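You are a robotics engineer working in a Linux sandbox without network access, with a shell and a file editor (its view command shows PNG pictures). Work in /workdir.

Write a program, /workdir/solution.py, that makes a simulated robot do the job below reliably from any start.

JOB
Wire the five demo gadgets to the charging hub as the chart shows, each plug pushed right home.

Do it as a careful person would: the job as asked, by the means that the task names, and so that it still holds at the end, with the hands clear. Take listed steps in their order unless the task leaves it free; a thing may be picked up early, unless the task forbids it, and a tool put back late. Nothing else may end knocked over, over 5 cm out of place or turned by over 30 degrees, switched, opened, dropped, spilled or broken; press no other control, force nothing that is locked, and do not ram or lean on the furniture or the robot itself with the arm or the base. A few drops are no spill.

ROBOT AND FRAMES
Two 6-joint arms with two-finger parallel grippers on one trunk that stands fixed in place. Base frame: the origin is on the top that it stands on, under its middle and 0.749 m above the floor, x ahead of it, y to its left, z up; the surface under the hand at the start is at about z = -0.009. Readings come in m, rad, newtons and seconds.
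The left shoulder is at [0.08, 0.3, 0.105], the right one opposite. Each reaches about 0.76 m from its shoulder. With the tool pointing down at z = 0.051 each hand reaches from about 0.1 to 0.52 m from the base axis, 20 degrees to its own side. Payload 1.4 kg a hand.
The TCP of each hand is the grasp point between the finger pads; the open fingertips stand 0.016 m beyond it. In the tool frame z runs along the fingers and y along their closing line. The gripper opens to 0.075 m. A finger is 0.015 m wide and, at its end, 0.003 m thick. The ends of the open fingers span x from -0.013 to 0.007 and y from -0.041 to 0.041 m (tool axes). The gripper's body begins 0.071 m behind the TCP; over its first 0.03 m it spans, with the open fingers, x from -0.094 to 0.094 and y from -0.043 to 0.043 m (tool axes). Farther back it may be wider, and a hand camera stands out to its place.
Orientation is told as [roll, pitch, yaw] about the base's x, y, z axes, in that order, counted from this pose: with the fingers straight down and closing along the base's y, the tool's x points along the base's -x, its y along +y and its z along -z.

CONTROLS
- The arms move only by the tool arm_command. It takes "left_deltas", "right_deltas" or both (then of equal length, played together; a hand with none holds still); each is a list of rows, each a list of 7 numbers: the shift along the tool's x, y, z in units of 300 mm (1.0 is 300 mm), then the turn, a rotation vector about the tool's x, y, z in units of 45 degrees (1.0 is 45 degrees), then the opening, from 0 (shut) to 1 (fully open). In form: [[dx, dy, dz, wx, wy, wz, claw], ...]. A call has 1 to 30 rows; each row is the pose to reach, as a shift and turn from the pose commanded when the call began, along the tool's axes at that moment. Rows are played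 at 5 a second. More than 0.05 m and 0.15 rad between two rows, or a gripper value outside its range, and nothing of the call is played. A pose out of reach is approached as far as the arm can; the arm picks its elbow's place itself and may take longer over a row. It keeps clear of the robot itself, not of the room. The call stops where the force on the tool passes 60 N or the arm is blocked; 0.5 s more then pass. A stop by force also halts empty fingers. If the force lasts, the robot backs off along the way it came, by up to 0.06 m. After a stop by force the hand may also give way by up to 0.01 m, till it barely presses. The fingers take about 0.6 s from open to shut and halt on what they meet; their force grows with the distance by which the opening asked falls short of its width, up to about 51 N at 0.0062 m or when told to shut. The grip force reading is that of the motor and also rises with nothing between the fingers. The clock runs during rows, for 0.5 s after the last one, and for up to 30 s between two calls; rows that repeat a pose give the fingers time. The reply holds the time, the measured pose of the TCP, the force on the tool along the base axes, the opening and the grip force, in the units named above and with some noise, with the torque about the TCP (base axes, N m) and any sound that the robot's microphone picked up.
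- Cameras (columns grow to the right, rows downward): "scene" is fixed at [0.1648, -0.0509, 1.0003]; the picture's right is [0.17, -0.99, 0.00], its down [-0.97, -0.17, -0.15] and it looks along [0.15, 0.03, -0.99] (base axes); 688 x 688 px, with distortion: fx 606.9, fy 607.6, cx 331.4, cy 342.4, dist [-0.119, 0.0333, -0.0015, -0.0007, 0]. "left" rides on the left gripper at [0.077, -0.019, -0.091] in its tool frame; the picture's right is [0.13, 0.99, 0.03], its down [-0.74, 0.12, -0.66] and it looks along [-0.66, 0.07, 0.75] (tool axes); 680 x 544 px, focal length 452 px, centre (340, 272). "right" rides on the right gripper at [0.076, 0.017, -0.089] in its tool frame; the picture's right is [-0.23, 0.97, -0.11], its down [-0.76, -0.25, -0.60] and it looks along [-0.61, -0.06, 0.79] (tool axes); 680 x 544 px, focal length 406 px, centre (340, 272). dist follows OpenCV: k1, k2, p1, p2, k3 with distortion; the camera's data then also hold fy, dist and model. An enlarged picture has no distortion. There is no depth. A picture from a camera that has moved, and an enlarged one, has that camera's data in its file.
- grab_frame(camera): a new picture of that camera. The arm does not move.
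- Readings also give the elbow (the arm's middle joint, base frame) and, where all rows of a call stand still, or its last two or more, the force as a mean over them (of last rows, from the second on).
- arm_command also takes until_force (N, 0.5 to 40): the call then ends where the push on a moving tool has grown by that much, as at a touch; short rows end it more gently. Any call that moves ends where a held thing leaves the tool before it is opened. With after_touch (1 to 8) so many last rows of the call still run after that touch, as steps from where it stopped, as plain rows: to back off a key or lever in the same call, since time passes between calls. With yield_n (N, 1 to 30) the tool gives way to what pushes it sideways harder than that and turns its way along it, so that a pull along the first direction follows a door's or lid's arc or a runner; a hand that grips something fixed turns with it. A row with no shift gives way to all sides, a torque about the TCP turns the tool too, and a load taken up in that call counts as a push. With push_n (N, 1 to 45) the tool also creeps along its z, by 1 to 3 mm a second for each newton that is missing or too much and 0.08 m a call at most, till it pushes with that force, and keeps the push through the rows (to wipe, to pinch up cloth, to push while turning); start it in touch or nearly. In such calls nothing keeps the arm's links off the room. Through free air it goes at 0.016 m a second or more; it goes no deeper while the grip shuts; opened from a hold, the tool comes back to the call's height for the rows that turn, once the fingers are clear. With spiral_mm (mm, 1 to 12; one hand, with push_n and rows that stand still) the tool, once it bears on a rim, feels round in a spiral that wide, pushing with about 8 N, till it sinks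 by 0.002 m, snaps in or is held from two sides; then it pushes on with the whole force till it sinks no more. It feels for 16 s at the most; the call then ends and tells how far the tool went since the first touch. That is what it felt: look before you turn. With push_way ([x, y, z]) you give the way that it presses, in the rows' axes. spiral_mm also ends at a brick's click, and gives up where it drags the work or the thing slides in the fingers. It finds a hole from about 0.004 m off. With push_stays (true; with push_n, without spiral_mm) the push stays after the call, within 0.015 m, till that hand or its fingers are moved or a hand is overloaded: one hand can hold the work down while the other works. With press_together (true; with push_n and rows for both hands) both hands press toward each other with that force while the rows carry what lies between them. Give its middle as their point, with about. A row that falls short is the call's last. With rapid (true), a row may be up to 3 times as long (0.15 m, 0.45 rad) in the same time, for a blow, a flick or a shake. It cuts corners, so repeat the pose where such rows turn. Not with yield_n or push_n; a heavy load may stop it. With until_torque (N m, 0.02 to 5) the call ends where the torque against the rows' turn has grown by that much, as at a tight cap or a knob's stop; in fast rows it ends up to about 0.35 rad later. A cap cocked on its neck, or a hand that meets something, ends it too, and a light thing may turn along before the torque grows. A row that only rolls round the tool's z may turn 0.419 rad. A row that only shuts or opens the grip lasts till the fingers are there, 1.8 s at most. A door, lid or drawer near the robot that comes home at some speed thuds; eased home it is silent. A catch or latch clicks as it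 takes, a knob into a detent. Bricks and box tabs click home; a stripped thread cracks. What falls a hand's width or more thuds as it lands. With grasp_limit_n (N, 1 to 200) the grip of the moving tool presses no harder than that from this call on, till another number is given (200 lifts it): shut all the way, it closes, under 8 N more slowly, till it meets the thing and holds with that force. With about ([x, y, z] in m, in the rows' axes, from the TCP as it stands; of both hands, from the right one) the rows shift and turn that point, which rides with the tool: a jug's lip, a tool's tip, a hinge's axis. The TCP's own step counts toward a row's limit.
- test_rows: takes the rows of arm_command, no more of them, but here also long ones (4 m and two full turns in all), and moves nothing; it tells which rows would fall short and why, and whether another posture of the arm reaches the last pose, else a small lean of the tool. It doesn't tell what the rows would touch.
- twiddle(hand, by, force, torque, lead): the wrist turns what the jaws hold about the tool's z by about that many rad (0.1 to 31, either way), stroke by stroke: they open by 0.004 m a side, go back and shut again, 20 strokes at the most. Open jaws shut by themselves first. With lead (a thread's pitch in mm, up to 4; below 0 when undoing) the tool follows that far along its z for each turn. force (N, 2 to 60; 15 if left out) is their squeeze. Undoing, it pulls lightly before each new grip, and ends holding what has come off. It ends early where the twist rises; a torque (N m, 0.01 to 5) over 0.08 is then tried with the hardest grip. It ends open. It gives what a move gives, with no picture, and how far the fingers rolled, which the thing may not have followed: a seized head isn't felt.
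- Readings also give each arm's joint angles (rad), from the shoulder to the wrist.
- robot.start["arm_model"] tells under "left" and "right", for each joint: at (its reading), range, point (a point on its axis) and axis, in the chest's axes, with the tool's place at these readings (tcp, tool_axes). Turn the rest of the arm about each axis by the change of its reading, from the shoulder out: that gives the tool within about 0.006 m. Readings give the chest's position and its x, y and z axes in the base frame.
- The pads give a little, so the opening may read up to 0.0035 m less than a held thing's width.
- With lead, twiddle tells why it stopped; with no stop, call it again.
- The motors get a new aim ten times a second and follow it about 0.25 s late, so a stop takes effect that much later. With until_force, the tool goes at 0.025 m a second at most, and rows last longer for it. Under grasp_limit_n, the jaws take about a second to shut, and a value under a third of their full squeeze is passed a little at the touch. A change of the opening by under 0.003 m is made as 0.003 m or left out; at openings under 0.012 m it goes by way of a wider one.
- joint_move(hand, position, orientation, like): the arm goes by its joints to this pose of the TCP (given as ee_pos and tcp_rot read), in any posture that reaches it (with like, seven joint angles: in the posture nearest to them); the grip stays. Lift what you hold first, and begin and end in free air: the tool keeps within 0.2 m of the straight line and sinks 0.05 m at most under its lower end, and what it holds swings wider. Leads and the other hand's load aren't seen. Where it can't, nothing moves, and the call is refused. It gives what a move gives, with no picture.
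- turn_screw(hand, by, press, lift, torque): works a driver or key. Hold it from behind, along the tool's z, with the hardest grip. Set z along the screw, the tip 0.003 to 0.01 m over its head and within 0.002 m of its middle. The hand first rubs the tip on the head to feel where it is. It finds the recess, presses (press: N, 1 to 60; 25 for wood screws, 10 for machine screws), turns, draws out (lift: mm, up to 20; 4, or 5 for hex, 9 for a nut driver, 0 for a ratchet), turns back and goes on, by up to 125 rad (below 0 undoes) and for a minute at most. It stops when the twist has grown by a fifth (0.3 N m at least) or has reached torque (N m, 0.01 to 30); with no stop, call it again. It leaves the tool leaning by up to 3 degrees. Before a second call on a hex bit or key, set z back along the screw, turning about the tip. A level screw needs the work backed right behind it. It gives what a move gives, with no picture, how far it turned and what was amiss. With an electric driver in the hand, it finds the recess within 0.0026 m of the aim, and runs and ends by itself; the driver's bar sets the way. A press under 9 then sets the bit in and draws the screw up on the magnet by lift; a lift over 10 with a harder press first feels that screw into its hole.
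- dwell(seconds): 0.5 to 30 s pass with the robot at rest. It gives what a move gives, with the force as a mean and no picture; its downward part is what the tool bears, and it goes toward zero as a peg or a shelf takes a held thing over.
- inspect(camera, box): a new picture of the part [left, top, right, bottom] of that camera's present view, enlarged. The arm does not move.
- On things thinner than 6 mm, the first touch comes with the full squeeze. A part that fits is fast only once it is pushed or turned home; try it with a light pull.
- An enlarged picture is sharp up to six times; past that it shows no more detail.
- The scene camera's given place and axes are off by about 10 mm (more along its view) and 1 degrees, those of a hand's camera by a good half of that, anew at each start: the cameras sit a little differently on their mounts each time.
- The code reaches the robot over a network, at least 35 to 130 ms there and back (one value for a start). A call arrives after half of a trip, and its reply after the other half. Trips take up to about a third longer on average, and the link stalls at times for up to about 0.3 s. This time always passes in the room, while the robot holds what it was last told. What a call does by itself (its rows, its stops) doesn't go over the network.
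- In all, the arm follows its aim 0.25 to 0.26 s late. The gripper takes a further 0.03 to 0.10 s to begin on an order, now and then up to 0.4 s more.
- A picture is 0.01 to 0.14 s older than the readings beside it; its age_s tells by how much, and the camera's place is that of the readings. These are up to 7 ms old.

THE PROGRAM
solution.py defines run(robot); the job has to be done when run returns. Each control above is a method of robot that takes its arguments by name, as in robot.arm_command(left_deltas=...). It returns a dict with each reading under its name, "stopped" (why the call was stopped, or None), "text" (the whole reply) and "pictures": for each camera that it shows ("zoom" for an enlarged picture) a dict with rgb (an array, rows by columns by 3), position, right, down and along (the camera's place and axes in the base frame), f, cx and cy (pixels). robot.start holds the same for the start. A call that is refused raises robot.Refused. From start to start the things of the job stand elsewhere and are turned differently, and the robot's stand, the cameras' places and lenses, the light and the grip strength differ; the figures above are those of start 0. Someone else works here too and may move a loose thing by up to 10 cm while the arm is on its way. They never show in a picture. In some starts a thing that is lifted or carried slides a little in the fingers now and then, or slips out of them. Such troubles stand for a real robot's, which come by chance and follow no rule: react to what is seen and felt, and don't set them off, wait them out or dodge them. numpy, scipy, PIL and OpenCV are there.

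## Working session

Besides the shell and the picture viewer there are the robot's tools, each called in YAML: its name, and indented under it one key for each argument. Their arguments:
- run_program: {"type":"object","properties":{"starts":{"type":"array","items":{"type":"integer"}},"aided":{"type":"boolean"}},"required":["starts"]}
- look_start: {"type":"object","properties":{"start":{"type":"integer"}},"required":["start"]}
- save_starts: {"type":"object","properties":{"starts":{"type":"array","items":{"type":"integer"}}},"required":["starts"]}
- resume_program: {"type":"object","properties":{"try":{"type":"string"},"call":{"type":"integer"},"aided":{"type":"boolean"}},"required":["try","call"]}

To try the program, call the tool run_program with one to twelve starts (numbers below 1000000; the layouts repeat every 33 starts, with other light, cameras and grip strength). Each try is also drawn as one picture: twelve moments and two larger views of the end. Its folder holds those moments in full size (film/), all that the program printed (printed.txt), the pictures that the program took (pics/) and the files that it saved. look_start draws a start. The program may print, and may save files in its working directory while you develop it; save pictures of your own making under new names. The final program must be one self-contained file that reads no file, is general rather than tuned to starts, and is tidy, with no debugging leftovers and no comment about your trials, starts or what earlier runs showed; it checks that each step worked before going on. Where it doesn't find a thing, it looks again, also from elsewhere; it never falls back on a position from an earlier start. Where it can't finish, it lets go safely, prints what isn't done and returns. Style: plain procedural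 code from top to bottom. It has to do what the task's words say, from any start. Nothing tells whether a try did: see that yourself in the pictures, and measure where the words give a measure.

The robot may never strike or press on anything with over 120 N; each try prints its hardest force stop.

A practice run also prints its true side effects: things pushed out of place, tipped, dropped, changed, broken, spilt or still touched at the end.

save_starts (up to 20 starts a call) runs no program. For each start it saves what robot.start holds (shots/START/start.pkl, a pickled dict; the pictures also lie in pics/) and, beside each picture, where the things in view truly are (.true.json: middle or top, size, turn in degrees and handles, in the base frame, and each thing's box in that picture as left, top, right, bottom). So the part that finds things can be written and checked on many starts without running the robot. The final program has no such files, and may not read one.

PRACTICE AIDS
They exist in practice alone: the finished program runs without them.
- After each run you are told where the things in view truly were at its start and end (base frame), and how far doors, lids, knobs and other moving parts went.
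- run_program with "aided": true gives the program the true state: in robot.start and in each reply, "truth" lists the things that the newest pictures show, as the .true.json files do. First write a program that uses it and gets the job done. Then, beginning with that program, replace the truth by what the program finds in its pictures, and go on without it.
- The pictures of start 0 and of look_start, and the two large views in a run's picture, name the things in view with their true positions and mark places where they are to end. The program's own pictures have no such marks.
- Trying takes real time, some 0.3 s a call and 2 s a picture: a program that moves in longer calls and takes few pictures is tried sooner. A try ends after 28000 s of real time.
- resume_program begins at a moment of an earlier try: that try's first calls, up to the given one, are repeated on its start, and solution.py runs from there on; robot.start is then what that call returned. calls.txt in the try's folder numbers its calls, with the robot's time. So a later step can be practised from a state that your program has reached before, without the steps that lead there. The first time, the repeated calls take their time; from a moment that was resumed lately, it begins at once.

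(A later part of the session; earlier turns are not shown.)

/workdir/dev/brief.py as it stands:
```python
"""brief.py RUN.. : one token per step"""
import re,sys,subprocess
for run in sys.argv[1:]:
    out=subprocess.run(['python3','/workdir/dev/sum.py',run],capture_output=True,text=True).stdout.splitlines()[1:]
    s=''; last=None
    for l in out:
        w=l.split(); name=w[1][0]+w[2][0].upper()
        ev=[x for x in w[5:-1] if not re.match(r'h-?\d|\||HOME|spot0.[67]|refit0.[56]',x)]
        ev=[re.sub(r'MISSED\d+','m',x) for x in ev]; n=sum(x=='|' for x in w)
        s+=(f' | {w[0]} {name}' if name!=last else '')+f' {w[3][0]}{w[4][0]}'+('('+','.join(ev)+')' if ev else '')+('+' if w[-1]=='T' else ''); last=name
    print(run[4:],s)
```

run_program:
  starts: [52,53,54,55,56,59,62,63,64,71,73,98]
  aided: false

```text
start 52: the program ran to its end; ended at 898 s after 749 calls; force stops 0; side effects: none; picture: runs/049_start52/film.png
truly, at the start (base frame, m): yellow lead middle [0.318, 0.176, -0.007]; yellow large plug middle [0.364, 0.337, -0.005], turned -37.0 degrees; yellow round plug middle [0.274, 0.011, -0.004], turned 164.0 degrees; red lead middle [0.125, 0.104, -0.007]; red large plug middle [0.182, 0.261, -0.005], turned -21.0 degrees; red small plug middle [0.148, -0.047, -0.005], turned -141.0 degrees; green lead middle [0.327, 0.053, -0.006]; green large plug middle [0.405, 0.203, -0.005], turned -14.0 degrees; green round plug middle [0.275, -0.109, -0.004], turned 166.0 degrees; blue lead middle [0.205, 0.004, -0.007]; blue large plug middle [0.23, 0.168, -0.005], turned -13.0 degrees; blue small plug middle [0.251, -0.15, -0.005], turned -147.0 degrees; purple lead middle [0.364, 0.159, -0.007]; purple large plug middle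 [0.402, 0.327, -0.005], turned -13.0 degrees; purple small plug middle [0.326, -0.007, -0.005], turned 167.0 degrees; camera module middle [0.319, -0.387, 0.005], turned -100.0 degrees
truly, at the end (base frame, m): yellow lead middle [0.35, 0.155, 0.022]; yellow large plug middle [0.376, 0.122, 0.011], turned -100.0 degrees; yellow round plug middle [0.441, 0.128, 0.057], turned 80.0 degrees; red lead middle [0.342, 0.188, 0.026]; red large plug middle [0.369, 0.08, 0.01], turned -101.0 degrees; red small plug middle [0.458, 0.231, 0.057], turned -99.0 degrees; green lead middle [0.299, -0.019, 0.016]; green large plug middle [0.362, 0.037, 0.01], turned -100.0 degrees; green round plug middle [0.405, -0.076, 0.057], turned -100.0 degrees; blue lead middle [0.302, 0.006, 0.044]; blue large plug middle [0.354, -0.005, 0.01], turned -101.0 degrees; blue small plug middle [0.422, 0.026, 0.057], turned -100.0 degrees; purple lead middle [0.282, -0.114, 0.017]; purple large plug middle [0.347, -0.048, 0.01], turned -100.0 degrees; purple small plug middle [0.385, -0.179, 0.056], turned -98.0 degrees; chassis middle [0.166, -0.486, 0.001], turned -104.0 degrees

start 53: the program ran to its end; ended at 863 s after 676 calls; force stops 0; side effects: none; picture: runs/049_start53/film.png
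truly, at the start (base frame, m): yellow lead middle [0.295, 0.061, -0.004]; yellow large plug middle [0.275, 0.231, -0.003], turned 7.0 degrees; yellow round plug middle [0.313, -0.11, -0.001], turned -176.0 degrees; red lead middle [0.226, -0.143, -0.004]; red large plug middle [0.154, 0.012, -0.003], turned 25.0 degrees; red small plug middle [0.297, -0.298, -0.003], turned -155.0 degrees; green lead middle [0.327, -0.005, -0.004]; green large plug middle [0.33, 0.166, -0.003], turned -2.0 degrees; green round plug middle [0.32, -0.177, -0.001], turned 173.0 degrees; blue lead middle [0.213, -0.02, -0.002]; blue large plug middle [0.218, 0.15, -0.003], turned 0.0 degrees; blue small plug middle [0.216, -0.19, -0.003], turned -174.0 degrees; purple lead middle [0.226, 0.055, -0.001]; purple large plug middle [0.247, 0.214, -0.001], turned -14.0 degrees; purple small plug middle [0.277, -0.08, -0.001], turned -153.0 degrees; camera module middle [0.394, -0.415, 0.008], turned -87.0 degrees
truly, at the end (base frame, m): yellow lead middle [0.302, 0.061, 0.019]; yellow large plug middle [0.336, 0.092, 0.012], turned -86.0 degrees; yellow round plug middle [0.396, 0.115, 0.059], turned -87.0 degrees; red lead middle [0.284, 0.135, 0.042]; red large plug middle [0.338, 0.051, 0.012], turned -88.0 degrees; red small plug middle [0.389, 0.219, 0.059], turned -86.0 degrees; green lead middle [0.293, -0.068, 0.016]; green large plug middle [0.341, 0.008, 0.012], turned -86.0 degrees; green round plug middle [0.407, -0.093, 0.059], turned -86.0 degrees; blue lead middle [0.289, -0.026, 0.02]; blue large plug middle [0.343, -0.034, 0.012], turned -87.0 degrees; blue small plug middle [0.4, 0.011, 0.059], turned -87.0 degrees; purple lead middle [0.306, -0.163, 0.021]; purple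 large plug middle [0.345, -0.076, 0.013], turned -87.0 degrees; purple small plug middle [0.412, -0.196, 0.059], turned -87.0 degrees; front cover middle [0.264, -0.448, 0.003], turned -52.0 degrees

start 54: the program ran to its end; ended at 1121 s after 956 calls; force stops 0; side effects: none; picture: runs/049_start54/film.png
truly, at the start (base frame, m): yellow lead middle [0.342, 0.121, 0.001]; yellow large plug middle [0.335, 0.292, 0.002], turned 2.0 degrees; yellow round plug middle [0.349, -0.053, 0.004], turned -177.0 degrees; red lead middle [0.335, -0.104, 0.002]; red large plug middle [0.361, 0.061, 0.003], turned -12.0 degrees; red small plug middle [0.385, -0.243, 0.003], turned -125.0 degrees; green lead middle [0.33, 0.03, 0.002]; green large plug middle [0.326, 0.201, 0.002], turned 0.0 degrees; green round plug middle [0.34, -0.144, 0.004], turned -173.0 degrees; blue lead middle [0.269, -0.189, 0.001]; blue large plug middle [0.284, -0.021, 0.002], turned -8.0 degrees; blue small plug middle [0.309, -0.346, 0.003], turned -152.0 degrees; purple lead middle [0.22, -0.107, 0.001]; purple large plug middle [0.178, 0.034, 0.002], turned 49.0 degrees; purple small plug middle [0.155, -0.256, 0.003], turned 147.0 degrees; camera module middle [0.414, -0.446, 0.013], turned -88.0 degrees
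truly, at the end (base frame, m): yellow lead middle [0.313, 0.067, 0.028]; yellow large plug middle [0.364, 0.064, 0.018], turned -88.0 degrees; yellow round plug middle [0.423, 0.083, 0.065], turned 92.0 degrees; red lead middle [0.324, 0.091, 0.035]; red large plug middle [0.366, 0.021, 0.018], turned -88.0 degrees; red small plug middle [0.421, 0.187, 0.065], turned -87.0 degrees; green lead middle [0.316, -0.095, 0.023]; green large plug middle [0.367, -0.022, 0.018], turned -89.0 degrees; green round plug middle [0.431, -0.126, 0.065], turned -85.0 degrees; blue lead middle [0.322, -0.025, 0.038]; blue large plug middle [0.369, -0.065, 0.018], turned -90.0 degrees; blue small plug middle [0.428, -0.022, 0.064], turned -85.0 degrees; purple lead middle [0.32, -0.187, 0.03]; purple large plug middle [0.371, -0.109, 0.019], turned -88.0 degrees; purple small plug middle [0.436, -0.228, 0.064], turned -87.0 degrees; front cover middle [0.282, -0.49, 0.008], turned -84.0 degrees

start 55: the program ran to its end; ended at 943 s after 791 calls; force stops 0; side effects: none; picture: runs/049_start55/film.png
truly, at the start (base frame, m): yellow lead middle [0.303, 0.138, -0.006]; yellow large plug middle [0.355, 0.301, -0.004], turned -18.0 degrees; yellow round plug middle [0.25, -0.027, -0.002], turned 163.0 degrees; red lead middle [0.1, 0.028, -0.006]; red large plug middle [0.165, 0.166, -0.004], turned -47.0 degrees; red small plug middle [0.118, -0.126, -0.004], turned 179.0 degrees; green lead middle [0.303, 0.085, -0.005]; green large plug middle [0.284, 0.252, -0.004], turned 5.0 degrees; green round plug middle [0.327, -0.079, -0.002], turned 173.0 degrees; blue lead middle [0.211, -0.09, -0.006]; blue large plug middle [0.24, 0.079, -0.004],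 turned -10.0 degrees; blue small plug middle [0.182, -0.258, -0.004], turned 170.0 degrees; purple lead middle [0.188, 0.027, -0.006]; purple large plug middle [0.236, 0.189, -0.004], turned -21.0 degrees; purple small plug middle [0.186, -0.139, -0.004], turned -171.0 degrees; camera module middle [0.31, -0.428, 0.006], turned -98.0 degrees
truly, at the end (base frame, m): yellow lead middle [0.295, 0.091, 0.022]; yellow large plug middle [0.349, 0.082, 0.011], turned -102.0 degrees; yellow round plug middle [0.41, 0.092, 0.059], turned 82.0 degrees; red lead middle [0.309, 0.126, 0.051]; red large plug middle [0.343, 0.039, 0.011], turned -99.0 degrees; red small plug middle [0.425, 0.195, 0.059], turned -97.0 degrees; green lead middle [0.297, -0.048, 0.016]; green large plug middle [0.338, -0.003, 0.011], turned -98.0 degrees; green round plug middle [0.382, -0.114, 0.059], turned 84.0 degrees; blue lead middle [0.287, -0.051, 0.027]; blue large plug middle [0.332, -0.045, 0.011], turned -98.0 degrees; blue small plug middle [0.397, -0.011, 0.057], turned -97.0 degrees; purple lead middle [0.264, -0.159, 0.019]; purple large plug middle [0.326, -0.087, 0.011], turned -98.0 degrees; purple small plug middle [0.369, -0.217, 0.057], turned -97.0 degrees; chassis middle [0.178, -0.536, 0.002], turned -98.0 degrees

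start 56: the program ran to its end; ended at 824 s after 721 calls; force stops 0; side effects: none; picture: runs/049_start56/film.png
truly, at the start (base frame, m): yellow lead middle [0.244, 0.096, -0.001]; yellow large plug middle [0.304, 0.25, 0.001], turned -35.0 degrees; yellow round plug middle [0.258, -0.054, 0.003], turned -134.0 degrees; red lead middle [0.205, -0.013, 0.0]; red large plug middle [0.183, 0.157, 0.001], turned 6.0 degrees; red small plug middle [0.218, -0.183, 0.001], turned -177.0 degrees; green lead middle [0.308, -0.038, -0.001]; green large plug middle [0.337, 0.12, 0.001], turned -37.0 degrees; green round plug middle [0.346, -0.202, 0.003], turned -170.0 degrees; blue lead middle [0.159, 0.03, 0.001]; blue large plug middle [0.255, 0.166, 0.001], turned -40.0 degrees; blue small plug middle [0.141, -0.126, 0.001], turned -165.0 degrees; purple lead middle [0.198, 0.076, -0.001]; purple large plug middle [0.228, 0.244, 0.001], turned -7.0 degrees; purple small plug middle [0.164, -0.091, 0.001], turned 171.0 degrees; camera module middle [0.389, -0.405, 0.012], turned -88.0 degrees
truly, at the end (base frame, m): yellow lead middle [0.32, 0.069, 0.023]; yellow large plug middle [0.344, 0.106, 0.017], turned -89.0 degrees; yellow round plug middle [0.406, 0.125, 0.063], turned -88.0 degrees; red lead middle [0.292, 0.158, 0.04]; red large plug middle [0.345, 0.063, 0.017], turned -89.0 degrees; red small plug middle [0.401, 0.229, 0.064], turned -88.0 degrees; green lead middle [0.298, -0.055, 0.021]; green large plug middle [0.346, 0.019, 0.016], turned -88.0 degrees; green round plug middle [0.412, -0.083, 0.063], turned -88.0 degrees; blue lead middle [0.295, -0.026, 0.038]; blue large plug middle [0.346, -0.024, 0.016], turned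 -89.0 degrees; blue small plug middle [0.407, 0.021, 0.063], turned -87.0 degrees; purple lead middle [0.298, -0.145, 0.026]; purple large plug middle [0.348, -0.067, 0.016], turned -88.0 degrees; purple small plug middle [0.413, -0.187, 0.063], turned -87.0 degrees; chassis middle [0.272, -0.55, 0.008], turned -85.0 degrees

start 59: the program ran to its end; ended at 810 s after 685 calls; force stops 0; side effects: none; picture: runs/049_start59/film.png
truly, at the start (base frame, m): yellow lead middle [0.314, 0.091, 0.002]; yellow large plug middle [0.325, 0.247, 0.004], turned 35.0 degrees; yellow round plug middle [0.291, -0.073, 0.005], turned -172.0 degrees; red lead middle [0.17, -0.014, 0.002]; red large plug middle [0.187, 0.141, 0.004], turned -30.0 degrees; red small plug middle [0.149, -0.178, 0.004], turned 158.0 degrees; green lead middle [0.362, -0.078, 0.002]; green large plug middle [0.325, 0.078, 0.004], turned 47.0 degrees; green round plug middle [0.323, -0.219, 0.005], turned 137.0 degrees; blue lead middle [0.225, -0.097, 0.002]; blue large plug middle [0.248, 0.072, 0.004], turned -7.0 degrees; blue small plug middle [0.207, -0.266, 0.004], turned 172.0 degrees; purple lead middle [0.226, 0.076, 0.002]; purple large plug middle [0.209, 0.235, 0.004], turned 31.0 degrees; purple small plug middle [0.206, -0.092, 0.004], turned 179.0 degrees; camera module middle [0.366, -0.422, 0.014], turned -92.0 degrees
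truly, at the end (base frame, m): yellow lead middle [0.311, 0.069, 0.022]; yellow large plug middle [0.356, 0.087, 0.018], turned -90.0 degrees; yellow round plug middle [0.419, 0.105, 0.066], turned -90.0 degrees; red lead middle [0.323, 0.112, 0.051]; red large plug middle [0.356, 0.046, 0.018], turned -93.0 degrees; red small plug middle [0.422, 0.208, 0.066], turned -89.0 degrees; green lead middle [0.338, -0.07, 0.029]; green large plug middle [0.354, 0.004, 0.018], turned -92.0 degrees; green round plug middle [0.41, -0.102, 0.066], turned -92.0 degrees; blue lead middle [0.302, -0.041, 0.04]; blue large plug middle [0.353, -0.037, 0.019], turned -93.0 degrees; blue small plug middle [0.414, 0.002, 0.066], turned -92.0 degrees; purple lead middle [0.295, -0.155, 0.027]; purple large plug middle [0.351, -0.079, 0.019], turned -92.0 degrees; purple small plug middle [0.405, -0.206, 0.065], turned -92.0 degrees; chassis middle [0.24, -0.547, 0.01], turned -81.0 degrees

start 62: the program ran to its end; ended at 885 s after 727 calls; force stops 0; side effects: none; picture: runs/049_start62/film.png
truly, at the start (base frame, m): yellow lead middle [0.331, 0.068, 0.0]; yellow large plug middle [0.324, 0.229, 0.001], turned 31.0 degrees; yellow round plug middle [0.303, -0.099, 0.002], turned 161.0 degrees; red lead middle [0.16, -0.137, -0.001]; red large plug middle [0.099, 0.018, 0.001], turned -2.0 degrees; red small plug middle [0.243, -0.286, 0.001], turned -156.0 degrees; green lead middle [0.334, -0.081, -0.001]; green large plug middle [0.328, 0.09, 0.001], turned 0.0 degrees; green round plug middle [0.342, -0.254, 0.002], turned -179.0 degrees; blue lead middle [0.233, -0.05, -0.001]; blue large plug middle [0.177, 0.109, 0.001], turned 27.0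 degrees; blue small plug middle [0.281, -0.21, 0.001], turned -163.0 degrees; purple lead middle [0.232, 0.098, 0.0]; purple large plug middle [0.202, 0.263, 0.001], turned 16.0 degrees; purple small plug middle [0.184, -0.052, 0.001], turned 131.0 degrees; front cover middle [0.309, -0.468, 0.006], turned -112.0 degrees
truly, at the end (base frame, m): yellow lead middle [0.329, 0.023, 0.025]; yellow large plug middle [0.358, 0.059, 0.016], turned -88.0 degrees; yellow round plug middle [0.418, 0.079, 0.063], turned -88.0 degrees; red lead middle [0.307, 0.112, 0.038]; red large plug middle [0.359, 0.017, 0.016], turned -89.0 degrees; red small plug middle [0.416, 0.183, 0.063], turned -89.0 degrees; green lead middle [0.325, -0.085, 0.015]; green large plug middle [0.36, -0.026, 0.016], turned -90.0 degrees; green round plug middle [0.423, -0.129, 0.063], turned -88.0 degrees; blue lead middle [0.329, -0.08, 0.022]; blue large plug middle [0.361, -0.069, 0.016], turned -90.0 degrees; blue small plug middle [0.421, -0.026, 0.063], turned -86.0 degrees; purple lead middle [0.35, -0.154, 0.017]; purple large plug middle [0.362, -0.112, 0.016], turned -88.0 degrees; purple small plug middle [0.426, -0.233, 0.062], turned -88.0 degrees; chassis middle [0.27, -0.562, 0.007], turned -129.0 degrees

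start 63: the program ran to its end; ended at 962 s after 773 calls; force stops 0; side effects: none; picture: runs/049_start63/film.png
truly, at the start (base frame, m): yellow lead middle [0.388, 0.084, -0.004]; yellow large plug middle [0.427, 0.25, -0.002], turned -9.0 degrees; yellow round plug middle [0.365, -0.087, -0.001], turned 172.0 degrees; red lead middle [0.1, -0.077, -0.004]; red large plug middle [0.144, 0.074, -0.002], turned -46.0 degrees; red small plug middle [0.161, -0.219, -0.002], turned -127.0 degrees; green lead middle [0.264, -0.02, -0.004]; green large plug middle [0.344, 0.127, -0.002], turned -37.0 degrees; green round plug middle [0.246, -0.184, -0.001], turned -167.0 degrees; blue lead middle [0.295, -0.128, -0.004]; blue large plug middle [0.335, 0.038, -0.002], turned -11.0 degrees; blue small plug middle [0.267, -0.296, -0.002], turned 173.0 degrees; purple lead middle [0.234, 0.03, -0.004]; purple large plug middle [0.253, 0.194, -0.002], turned 7.0 degrees; purple small plug middle [0.159, -0.121, -0.002], turned 147.0 degrees; camera module middle [0.334, -0.437, 0.008], turned -101.0 degrees
truly, at the end (base frame, m): yellow lead middle [0.341, 0.074, 0.029]; yellow large plug middle [0.399, 0.067, 0.012], turned -101.0 degrees; yellow round plug middle [0.46, 0.078, 0.06], turned -100.0 degrees; red lead middle [0.364, 0.136, 0.023]; red large plug middle [0.391, 0.027, 0.012], turned -102.0 degrees; red small plug middle [0.48, 0.18, 0.059], turned -100.0 degrees; green lead middle [0.325, -0.061, 0.012]; green large plug middle [0.383, -0.013, 0.012], turned -101.0 degrees; green round plug middle [0.421, -0.127, 0.061], turned -100.0 degrees; blue lead middle [0.337, -0.063, 0.017]; blue large plug middle [0.376, -0.054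, 0.012], turned -101.0 degrees; blue small plug middle [0.441, -0.025, 0.059], turned -99.0 degrees; purple lead middle [0.302, -0.162, 0.021]; purple large plug middle [0.368, -0.094, 0.012], turned -100.0 degrees; purple small plug middle [0.403, -0.229, 0.059], turned -100.0 degrees; chassis middle [0.197, -0.56, 0.004], turned -99.0 degrees

start 64: the program ran to its end; ended at 880 s after 703 calls; force stops 0; side effects: none; picture: runs/049_start64/film.png
truly, at the start (base frame, m): yellow lead middle [0.313, 0.205, -0.006]; yellow large plug middle [0.275, 0.369, -0.004], turned 1.0 degrees; yellow round plug middle [0.316, 0.035, -0.002], turned 168.0 degrees; red lead middle [0.172, 0.044, -0.006]; red large plug middle [0.194, 0.207, -0.004], turned -14.0 degrees; red small plug middle [0.233, -0.093, -0.004], turned -126.0 degrees; green lead middle [0.355, 0.09, -0.005]; green large plug middle [0.379, 0.252, -0.004], turned -1.0 degrees; green round plug middle [0.321, -0.077, -0.002], turned 167.0 degrees; blue lead middle [0.284, -0.072, -0.006]; blue large plug middle [0.301, 0.086, -0.004], turned -28.0 degrees; blue small plug middle [0.359, -0.213, -0.004], turned -140.0 degrees; purple lead middle [0.201, 0.16, -0.006]; purple large plug middle [0.206, 0.33, -0.004], turned -4.0 degrees; purple small plug middle [0.215, -0.006, -0.004], turned -160.0 degrees; camera module middle [0.388, -0.364, 0.007], turned -92.0 degrees
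truly, at the end (base frame, m): yellow lead middle [0.344, 0.122, 0.012]; yellow large plug middle [0.379, 0.147, 0.011], turned -93.0 degrees; yellow round plug middle [0.439, 0.164, 0.059], turned -92.0 degrees; red lead middle [0.332, 0.204, 0.031]; red large plug middle [0.378, 0.105, 0.011], turned -93.0 degrees; red small plug middle [0.444, 0.267, 0.058], turned -92.0 degrees; green lead middle [0.343, -0.004, 0.014]; green large plug middle [0.376, 0.062, 0.011], turned -93.0 degrees; green round plug middle [0.431, -0.045, 0.059], turned 89.0 degrees; blue lead middle [0.324, 0.016, 0.035]; blue large plug middle [0.374, 0.02, 0.011], turned -93.0 degrees; blue small plug middle [0.436, 0.059, 0.058], turned -92.0 degrees; purple lead middle [0.316, -0.099, 0.021]; purple large plug middle [0.371, -0.022, 0.012], turned -92.0 degrees; purple small plug middle [0.427, -0.148, 0.058], turned -92.0 degrees; chassis middle [0.251, -0.483, 0.003], turned -80.0 degrees

start 71: the program ran to its end; ended at 2759 s after 2168 calls; force stops 1, the hardest at 60 N; side effects: none; picture: runs/049_start71/film.png
truly, at the start (base frame, m): yellow lead middle [0.269, -0.056, 0.004]; yellow large plug middle [0.216, 0.082, 0.004], turned 28.0 degrees; yellow round plug middle [0.309, -0.218, 0.003], turned -170.0 degrees; red lead middle [0.164, -0.189, 0.001]; red large plug middle [0.132, -0.033, 0.002], turned -8.0 degrees; red small plug middle [0.255, -0.312, 0.004], turned -126.0 degrees; green lead middle [0.271, -0.128, 0.001]; green large plug middle [0.179, 0.009, 0.002], turned 48.0 degrees; green round plug middle [0.311, -0.293, 0.003], turned -173.0 degrees; blue lead middle [0.243, -0.127, 0.003]; blue large plug middle [0.209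, 0.024, 0.002], turned 28.0 degrees; blue small plug middle [0.165, -0.252, 0.002], turned 118.0 degrees; purple lead middle [0.25, -0.084, 0.002]; purple large plug middle [0.305, 0.057, 0.004], turned -58.0 degrees; purple small plug middle [0.226, -0.252, 0.003], turned 173.0 degrees; wiring chart middle [0.541, -0.195, 0.207], turned -92.0 degrees
truly, at the end (base frame, m): yellow lead middle [0.317, -0.032, 0.041]; yellow large plug middle [0.313, 0.008, 0.017], turned -87.0 degrees; yellow round plug middle [0.373, 0.029, 0.064], turned -76.0 degrees; red lead middle [0.272, 0.068, 0.022]; red large plug middle [0.312, -0.032, 0.016], turned 88.0 degrees; red small plug middle [0.376, 0.133, 0.063], turned 89.0 degrees; green lead middle [0.286, -0.132, 0.032]; green large plug middle [0.311, -0.072, 0.017], turned -95.0 degrees; green round plug middle [0.367, -0.178, 0.064], turned -92.0 degrees; blue lead middle [0.293, -0.087, 0.038]; blue large plug middle [0.31, -0.113, 0.016], turned -96.0 degrees; blue small plug middle [0.37, -0.075, 0.063], turned 90.0 degrees; purple lead middle [0.314, -0.152, 0.05]; purple large plug middle [0.313, -0.099, 0.018], turned 20.0 degrees; purple small plug middle [0.364, -0.28, 0.064], turned -100.0 degrees; front cover middle [0.205, -0.51, 0.007], turned -114.0 degrees

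start 73: the program ran to its end; ended at 888 s after 766 calls; force stops 0; side effects: none; picture: runs/049_start73/film.png
truly, at the start (base frame, m): yellow lead middle [0.387, 0.109, -0.002]; yellow large plug middle [0.385, 0.253, -0.002], turned 58.0 degrees; yellow round plug middle [0.383, -0.055, 0.0], turned -164.0 degrees; red lead middle [0.167, -0.021, -0.004]; red large plug middle [0.131, 0.144, -0.002], turned 17.0 degrees; red small plug middle [0.232, -0.177, -0.002], turned -157.0 degrees; green lead middle [0.4, -0.062, -0.003]; green large plug middle [0.352, 0.102, -0.002], turned 16.0 degrees; green round plug middle [0.449, -0.229, 0.0], turned -164.0 degrees; blue lead middle [0.316, 0.024, -0.004]; blue large plug middle [0.27, 0.172, -0.002], turned 44.0 degrees; blue small plug middle [0.289, -0.139, -0.002], turned 170.0 degrees; purple lead middle [0.329, 0.005, -0.002]; purple large plug middle [0.225, 0.1, -0.002], turned 91.0 degrees; purple small plug middle [0.336, -0.155, -0.002], turned 161.0 degrees; camera module middle [0.483, -0.424, 0.009], turned -82.0 degrees
truly, at the end (base frame, m): yellow lead middle [0.32, 0.082, 0.03]; yellow large plug middle [0.379, 0.076, 0.013], turned -83.0 degrees; yellow round plug middle [0.434, 0.104, 0.061], turned -81.0 degrees; red lead middle [0.324, 0.127, 0.026]; red large plug middle [0.385, 0.035, 0.014], turned -82.0 degrees; red small plug middle [0.42, 0.207, 0.06], turned -81.0 degrees; green lead middle [0.37, -0.059, 0.019]; green large plug middle [0.391, -0.007, 0.013], turned -83.0 degrees; green round plug middle [0.464, -0.103, 0.061], turned -79.0 degrees; blue lead middle [0.369, -0.044, 0.02]; blue large plug middle [0.397, -0.05, 0.014], turned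 -79.0 degrees; blue small plug middle [0.451, 0.001, 0.06], turned 99.0 degrees; purple lead middle [0.384, -0.127, 0.018]; purple large plug middle [0.403, -0.091, 0.014], turned -81.0 degrees; purple small plug middle [0.481, -0.204, 0.06], turned -82.0 degrees; front cover middle [0.364, -0.456, 0.004], turned -84.0 degrees

start 98: the program ran to its end; ended at 910 s after 720 calls; force stops 0; side effects: none; picture: runs/049_start98/film.png
truly, at the start (base frame, m): yellow lead middle [0.275, 0.215, -0.007]; yellow large plug middle [0.218, 0.37, -0.006], turned 36.0 degrees; yellow round plug middle [0.295, 0.043, -0.004], turned -173.0 degrees; red lead middle [0.238, 0.114, -0.007]; red large plug middle [0.219, 0.282, -0.006], turned 2.0 degrees; red small plug middle [0.262, -0.054, -0.006], turned -170.0 degrees; green lead middle [0.286, 0.052, -0.007]; green large plug middle [0.254, 0.22, -0.006], turned 11.0 degrees; green round plug middle [0.318, -0.119, -0.004], turned -169.0 degrees; blue lead middle [0.235, -0.034, -0.008]; blue large plug middle [0.18, 0.127, -0.006], turned 19.0 degrees; blue small plug middle [0.29, -0.196, -0.006], turned -161.0 degrees; purple lead middle [0.098, 0.068, -0.008]; purple large plug middle [0.161, 0.223, -0.006], turned -11.0 degrees; purple small plug middle [0.09, -0.09, -0.006], turned -158.0 degrees; camera module middle [0.426, -0.289, 0.004], turned -77.0 degrees
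truly, at the end (base frame, m): yellow lead middle [0.265, 0.163, 0.016]; yellow large plug middle [0.278, 0.198, 0.009], turned -78.0 degrees; yellow round plug middle [0.33, 0.232, 0.058], turned -77.0 degrees; red lead middle [0.233, 0.217, 0.04]; red large plug middle [0.289, 0.158, 0.009], turned -78.0 degrees; red small plug middle [0.307, 0.334, 0.056], turned -76.0 degrees; green lead middle [0.262, 0.037, 0.014]; green large plug middle [0.298, 0.118, 0.009], turned -77.0 degrees; green round plug middle [0.378, 0.029, 0.058], turned -75.0 degrees; blue lead middle [0.276, 0.054, 0.014]; blue large plug middle [0.308, 0.078, 0.009], turned -77.0 degrees; blue small plug middle [0.356, 0.131, 0.056], turned -76.0 degrees; purple lead middle [0.283, -0.049, 0.019]; purple large plug middle [0.318, 0.037, 0.009], turned -76.0 degrees; purple small plug middle [0.404, -0.071, 0.056], turned -76.0 degrees; chassis middle [0.343, -0.452, 0.001], turned -83.0 degrees
```

```bash
cd /workdir && ls runs | tail -30 && python3 dev/brief.py $(ls runs | grep ^049_) 2>&1 | cut -c1-200 | head -150
```

```text
042_start65
043_start65
044_start65
045_start65
046_start34
046_start36
046_start37
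046_start39
046_start40
046_start41
046_start42
046_start43
046_start45
046_start46
046_start48
046_start49
047_start40
048_start48
049_start52
049_start53
049_start54
049_start55
049_start56
049_start59
049_start62
049_start63
049_start64
049_start71
049_start73
049_start98
start52  | 84 gL dr tr | 140 pS sl | 173 gL pl+ | 210 pS pr+ | 250 pL pr(nosock)+ | 307 gR sr pl(noclose)+ | 383 yR tl | 410 yL pl+ | 446 yR pl+ | 489 bL pr(nosock)+ | 533 bS tr sr pl+ | 638 rL sl pl+
start53  | 84 yR sr | 117 gR sr | 147 gL pr+ | 185 yL pr+ | 226 yR tr sl pl+ | 327 gR sr pl+ | 397 bL pr+ | 434 bS pl+ | 475 pS sl pr+ | 540 pL tr pr+ | 599 rL pr(nosock)+ | 639 rS pl+
start54  | 83 gL sl | 114 yR tl sl | 173 rS sr | 203 gR sr | 232 bL pr+ | 269 yL pl+ | 305 yR pl(noclose)+ | 347 gL tr tl pr+ | 439 gR sr pr+ | 504 bS pr+ | 540 rL dr dr tr pr+ | 667 rS sr pl sr pl+ |
start55  | 81 gR dl sl | 143 gL pr+ | 186 gR pl+ | 233 yR tl | 258 yL pl+ | 300 yR tr tl pl(noclose)+ | 397 bL tr pr(nosock)+ | 473 bS sl pl(m)+ | 566 pS sl pr+ | 636 pL pr(nosock,nosock)+ | 686 rL sl
start56  | 89 gL tl | 118 gR sr | 149 gL pr+ | 227 yL pl(noclose,m,noclose)+ | 284 yR pl+ | 326 bL pr(nosock)+ | 374 bS sr pl+ | 453 gR sr pl+ | 525 rL pr(nosock)+ | 570 rS pl+ | 614 pS sl pr+ | 683 p
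start59  | 83 gL sl | 115 yL sl sl pl+ | 212 yR pl(poor)+ | 249 gL pr+ | 299 gR tr | 329 pS sl pr+ | 399 pL pr+ | 434 gR pr(poor)+ | 470 rL pr+ | 507 rS pl+ | 549 bL tr pr+ | 615 bS sr pl+
start62  | 82 gL pr+ | 124 yL sl pr+ | 198 yR pl+ | 239 rL pr(nosock)+ | 282 rS pl+ | 323 bL pr+ | 366 bS tr NN(gapflat) pl NN(gapflat) | 448 gR pr(refit0.42,noclose,m)+ | 504 bS pl sr(gap88.4) NN(gap
start63  | 83 yL sl | 118 yR sl | 150 bL pr+ | 191 yL pl+ | 232 yR pl+ | 278 gL pr+ | 349 bS sr pl+ | 428 gR sr pr+ | 509 pS sl pr+ | 583 pL pr(nosock,nosock,m,nosock,nosock)+ | 656 rL sl pr(noclose)+
start64  | 85 gL sl | 119 bS sr | 147 gL pl+ | 188 gR pl+ | 238 yR tl | 265 yL pl+ | 302 yR pl+ | 382 bL tl pr+ | 451 bS pl(m)+ | 507 rL pr(noclose)+ | 555 rS pl+ | 596 pS sl pr+ | 665 pL pr+
start71  | 88 yR tl tr sr | 181 gR sr(STOPPED) | 214 pL sr | 245 gL pr+ | 279 bL pr+ | 318 gR sr | 349 bS tr tr pl+ | 443 pS sl tr sl tr | 548 gR pr(noclose)+ | 585 yL pr+ | 629 yR tr | 653 rL pr+ | 6
start73  | 90 yL dl | 125 gL sr | 158 yL pl+ | 198 gR sr | 227 gL pr+ | 268 yR pl+ | 308 gR pr+ | 350 bL sl pr+ | 431 bS pl+ | 474 pS sr sr sr sr pr+ | 641 pL pr(nosock)+ | 688 rL pr+ | 728 rS pl+
start98  | 102 yL sl | 149 yR sl | 180 gL pr(gap0.0)+ | 236 gR pl(noclose)+ | 277 yL sr pl+ | 350 yR pl(noclose)+ | 394 rL sl pr(gap0.0)+ | 479 rS pl+ | 520 bL pr(nosock)+ | 564 bS pl+ | 606 pS sl pr+
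```

```bash
cd /workdir && wc -l src/*.py && cat src/a_head.py src/l_run.py
```

```text
   105 src/a_head.py
   145 src/b_arm.py
    95 src/c_cam.py
   181 src/d_scene.py
   142 src/e_rig.py
   131 src/f_hand.py
    65 src/g_chart.py
   150 src/h_motion.py
    70 src/h_true.py
   164 src/i_survey.py
   405 src/j_plan.py
   445 src/k_act.py
    56 src/l_run.py
  2154 total
"""Wire the demo gadgets to the charging hub as the chart shows."""
import itertools

import cv2
import numpy as np
from scipy import ndimage, optimize
from scipy.spatial import KDTree
from scipy.spatial.transform import Rotation

MM = 0.001
DEG = np.pi / 180
UP = np.array([0.0, 0.0, 1.0])
FINGERS_DOWN = np.diag([-1.0, 1.0, -1.0])
FULL_OPENING = 0.075
FINGER_HEEL = np.array([6.0, 0.0, 16.0]) * MM      # the fingertips' corner on the camera's side (tool axes)
FINGERTIP = np.array([2.5, 0.0, 13.6]) * MM        # where their outline ends in that camera's view
FINGERTIP_THICKNESS = 2.5 * MM
JOINT_STIFFNESS = np.array([80.0, 80.0, 80.0, 80.0, 10.0, 10.0, 10.0])     # N m / rad
JOINT_SPREAD = np.array([1.2, 1.5, 0.0, 1.5, 2.5, 2.0, 2.5]) * DEG         # how far off their readings may be
CALIBRATION_SPREAD = np.r_[JOINT_SPREAD, JOINT_SPREAD, 0.005, DEG, 0.015, 0.015, 0.02]     # arms, table, camera above
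USUAL_LAG = np.array([3.0, 0.0, 2.5]) * MM         # of a hand that moves ahead

# Usual proportions of the plugs and their sockets; the scale of each kind is measured in the grip.
# A plug's sizes: its body's length, width, height and edge radius, and the length of its metal.
PLUG_SIZE = {"large": np.array([26.3, 16.0, 8.07, 2.38, 8.6]) * MM,
             "small": np.array([27.05, 13.0, 8.25, 2.39, 6.6]) * MM,
             "round": np.array([26.8, 11.0, 10.95, 2.5, 9.1]) * MM}
SOCKET_SIZE = {"large": np.array([13.0, 5.6]) * MM, "small": np.array([9.5, 3.7]) * MM,
               "round": np.array([6.7, 6.7]) * MM}
PORT_PITCH = 0.043
PORT_HEIGHT = 0.019
HUB_HEIGHT = 0.036
GADGET_SOCKET = np.array([0.066, 0.105, 0.065])    # behind the hub's face, from one to the next, over the table
FAR_ASIDE = 3.5 * PORT_PITCH
LABEL = np.array([-0.008, 0.0, -0.022])            # a gadget's label, from its socket
CHART = np.array([0.2, 0.0, 0.21])                 # where to look for the chart, from the hub
TABLE_MAP = np.moveaxis(np.mgrid[560:20:-1, 480:-480:-1, 2:3][..., 0], 0, -1) * MM
VIEWPOINTS = ((0.2, -0.1, -70, 15), (0.18, 0.0, 40, 3), (0.16, 0.12, 0, 5), (0.18, 0.14, -82, 5),
              (0.23, 0.32, -50, 5))                # of the left hand: x, y, heading and tilt in degrees
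CARRY_HEIGHT = 0.095
MEETING_HEIGHT = 0.13
HEEL_BEHIND = {"large": 5.5 * MM, "small": 10 * MM, "round": 7 * MM}       # the middle of a plug's body
PLUGGING_TILTS = {"large": (36, 29, 42), "small": (43,), "round": (40,)}   # degrees, the best first
TILT_AT_TALL_GADGET = np.array([10, 32]) * MM, np.array([50, 40]) * DEG    # by the heel's distance from its face
FIT_REACHES = (5, 4, 3, 2, 1.2, 0.7, 0.5)                                  # mm, round by round
HALF_ROLLED = np.array([35, 53]) * DEG             # between these, a plug can be taken as flat or as on edge
FINGER_PLAY = 0.008
PAD_GIVE = 0.001
SCALE_SPREAD = {"large": 0.03, "small": 0.005, "round": 0.05}
LEAD_LENGTH = 0.335                                # from plug to plug
CORD_REACH = 0.225
CORD_ROUND_CORNER = 0.33                           # its length, were its bend drawn out to a sharp corner
TRIAL_HEIGHTS = ((0,), (0, 0.9, -0.9), (0, 1.7, -1.7))     # mm over the socket as seen, after each sighting
SWAYS = (0.5, 1, 0.3, -0.5, -1, -0.3, 1, 2, 0.6, -1, -2, -0.6, 0)      # N
PUSHES = (19, 24, 29, 35)                                               # N
PULLS = (6, 12, 18, 24)                                                 # N
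MOST_TURNS = 24

# The hand as balls (tool x, y, z and radius), and what it has to keep out of as boxes (lowest and highest corner).
FINGER_BALLS = np.array([[5, 1.5, 15, 2], [-6, 1.5, 15, 2], [3, 3, 2, 3], [-18, 3, 2, 3], [2, 4, -10, 4],
                         [-28, 4, -10, 4], [0, 6, -24, 7], [-40, 6, -24, 7], [-3, 9, -38, 9], [-53, 9, -38, 9],
                         [-6, 13, -58, 13], [-80, 13, -58, 13]]) * MM
HAND_BALLS = np.array([[x, y, -88, 18] for x in (-78, -44, -10) for y in (-28, 28)]
                      + [[30, 0, -100, 18], [60, 0, -105, 18], [-44, 0, -120, 40]]) * MM
STAND_BOXES = [([-0.02, -0.02, -1], [0.02, 0.02, 1]), ([-0.045, -0.045, -1], [0.05, 0.045, 0.04]),    # camera pole
               ([-1, 0.19, -1], [0.105, 0.41, 0.02]), ([-1, 0.25, -1], [0.13, 0.35, 0.15]),           # own base
               ([-1, -0.41, -1], [0.105, -0.19, 0.02]), ([-1, -1, -1], [0.11, -0.22, 0.45])]          # other arm
RIG_BOXES = [([0.058, -0.27, -1], [1, 0.27, 0.05]), ([0.064, -0.25, -1], [1, 0.25, 0.19]),             # riser, gadgets
             ([0.16, -0.36, -1], [1, 0.36, 1])]                                                        # chart


# ---------------------------------------------------------------- geometry

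def turn(vector):
    return Rotation.from_rotvec(vector).as_matrix()


def turn_vector(matrix):
    return Rotation.from_matrix(matrix).as_rotvec()


def wrap(angle):
    return (angle + np.pi) % (2 * np.pi) - np.pi


def unit(vector):
    return vector / np.linalg.norm(vector, axis=-1, keepdims=True)


def heading_of(way):
    return np.arctan2(way[1], way[0])


def attitude(heading, tilt):
    """Tool axes with the fingers closing level and leaning ahead along the heading."""
    return turn(UP * heading) @ turn([0.0, -tilt, 0.0]) @ FINGERS_DOWN


def chain(first, second):
    """Product of two poses, each a place and a rotation."""
    return first[0] + first[1] @ second[0], first[1] @ second[1]


def inverse(pose):
    return -pose[1].T @ pose[0], pose[1].T
# ---------------------------------------------------------------- the job

def empty_hands(world):
    """Leave whatever the hands hold on the table in front of the hub."""
    for arm in sorted(world["arms"], key=lambda arm: -arm["opening"]):
        if arm["opening"] == 0 and other_arm(world, arm)["opening"] == 0:
            let_go(arm)
        elif arm["opening"] == 0:
            back_off(world, arm)
            lay_down(world, arm, (np.r_[arm["p"][:2], world["table"] + 0.016], arm["aim"][1]), 0.035)
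        park(world, arm)


def wire_up(world):
    """Plug in one plug after another, looking at the table anew before each step."""
    while True:
        look_from_above(world)
        pending = [job for job in world["jobs"] if not job["done"] and job["turns"] < MOST_TURNS
                   and (its_turn(world, job) or hemmed_in(world, job))]
        if not pending:
            return
        for job in sorted(pending, key=lambda job: awkwardness(world, job)):
            if not job["plug"] or (not job["plug"]["score"] and job["turns"] % 3 == 2):
                print("LOOK WITH HANDS")  # DEV
                look_with_hands(world)
            step = job["plug"] and plan_step(world, job)
            if step:
                break
            print("NO PLAN", job["name"])  # DEV
        report(world, job, step, pending)  # DEV
        job["turns"] += 1 if step else 3
        try:
            if step:
                carry_out(world, job, step)
        except (world["robot"].Refused, ValueError, cv2.error) as trouble:
            print(f"Broke off a step for {job['name']}: {trouble}")
            print(traceback.format_exc())  # DEV
            empty_hands(world)
        print("RESULT", job["name"], job["done"])  # DEV


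def run(robot):
    world = {"robot": robot, "arms": [make_arm(robot, name) for name in ("left", "right")],
             "view": robot.start["pictures"]["scene"], "view's error": (np.zeros(3), np.eye(3)), "table": 0.0,
             "scale": dict.fromkeys(PLUG_SIZE, 1.0), "gadgets": {}, "jobs": [],
             "scale weight": {kind: spread ** -2 for kind, spread in SCALE_SPREAD.items()}}
    missing = take_stock(world)
    if missing:
        print(f"Nothing is wired: could not find {missing}.")
    else:
        wire_up(world)
    for arm in world["arms"]:
        park(world, arm)
    for job in world["jobs"]:
        if not job["done"]:
            print(f"Not plugged in: {job['name']}.")
```

```bash
cd /workdir && python3 dev/brief.py 049_start71 | fold -w 200; cat lg.sh; ls runs/049_start71 | head -30; tail -20 runs/049_start71/printed.txt | cut -c1-220
```

```text
start71  | 88 yR tl tr sr | 181 gR sr(STOPPED) | 214 pL sr | 245 gL pr+ | 279 bL pr+ | 318 gR sr | 349 bS tr tr pl+ | 443 pS sl tr sl tr | 548 gR pr(noclose)+ | 585 yL pr+ | 629 yR tr | 653 rL pr+ | 6
90 rS sr pl+ | 758 yR pl(noclose)+ | 802 pS NN(gap-88.9)+ | 861 pL pr(gap0.0,refit0.0) pr(pop,pop) | 931 rS tr | 957 rL tr | 994 pL sr(gap82.0) | 1026 rS sr | 1055 rL pl | 1070 pL NN(gap61.2,nosock)+ 
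| 1132 yL pr pr(noclose,m,STUCK35,STUCK35,pop) pl(STOPPED,STUCK35,nosock,noclose,m,m,m,noclose,m,m,m) pr+ | 1503 pS pr+ | 1545 rS sl pl(noclose,STOPPED,STOPPED)+ | 1675 rL pl NN(gap68.3,nosock,noclose
,STUCK35,nosock,noclose,STUCK35,nosock,STUCK35) pl+ | 1950 pL NN NN NN NN NN NN NN
#!/bin/bash
# lg.sh RUN_startN [exclude-regex]
sed -n '/JOB/,$p' runs/$1/out.txt | grep -v -E "^\[[0-9 ]+\] +(${2:-XXXX})" | sed -E 's/^\[([0-9]+) [0-9]+\] +/\1 /; s/RESULT.* (True|False)/=> \1/' | cut -c1-${3:-220}
0011_fingers.pkl
0014_fingers.pkl
0034_fingers.pkl
0037_fingers.pkl
0061_gadget.pkl
0062_gadget.pkl
0063_gadget.pkl
0072_gadget.pkl
0073_gadget.pkl
0074_gadget.pkl
0079_table.pkl
0111_table.pkl
0144_table.pkl
0151_spot.pkl
0154_refit.pkl
0177_table.pkl
0184_spot.pkl
0187_refit.pkl
0210_table.pkl
0217_spot.pkl
0220_refit.pkl
0244_table.pkl
0248_spot.pkl
0251_refit.pkl
0260_held.pkl
0264_held.pkl
0265_first.pkl
0268_close.pkl
0278_table.pkl
0282_spot.pkl
```

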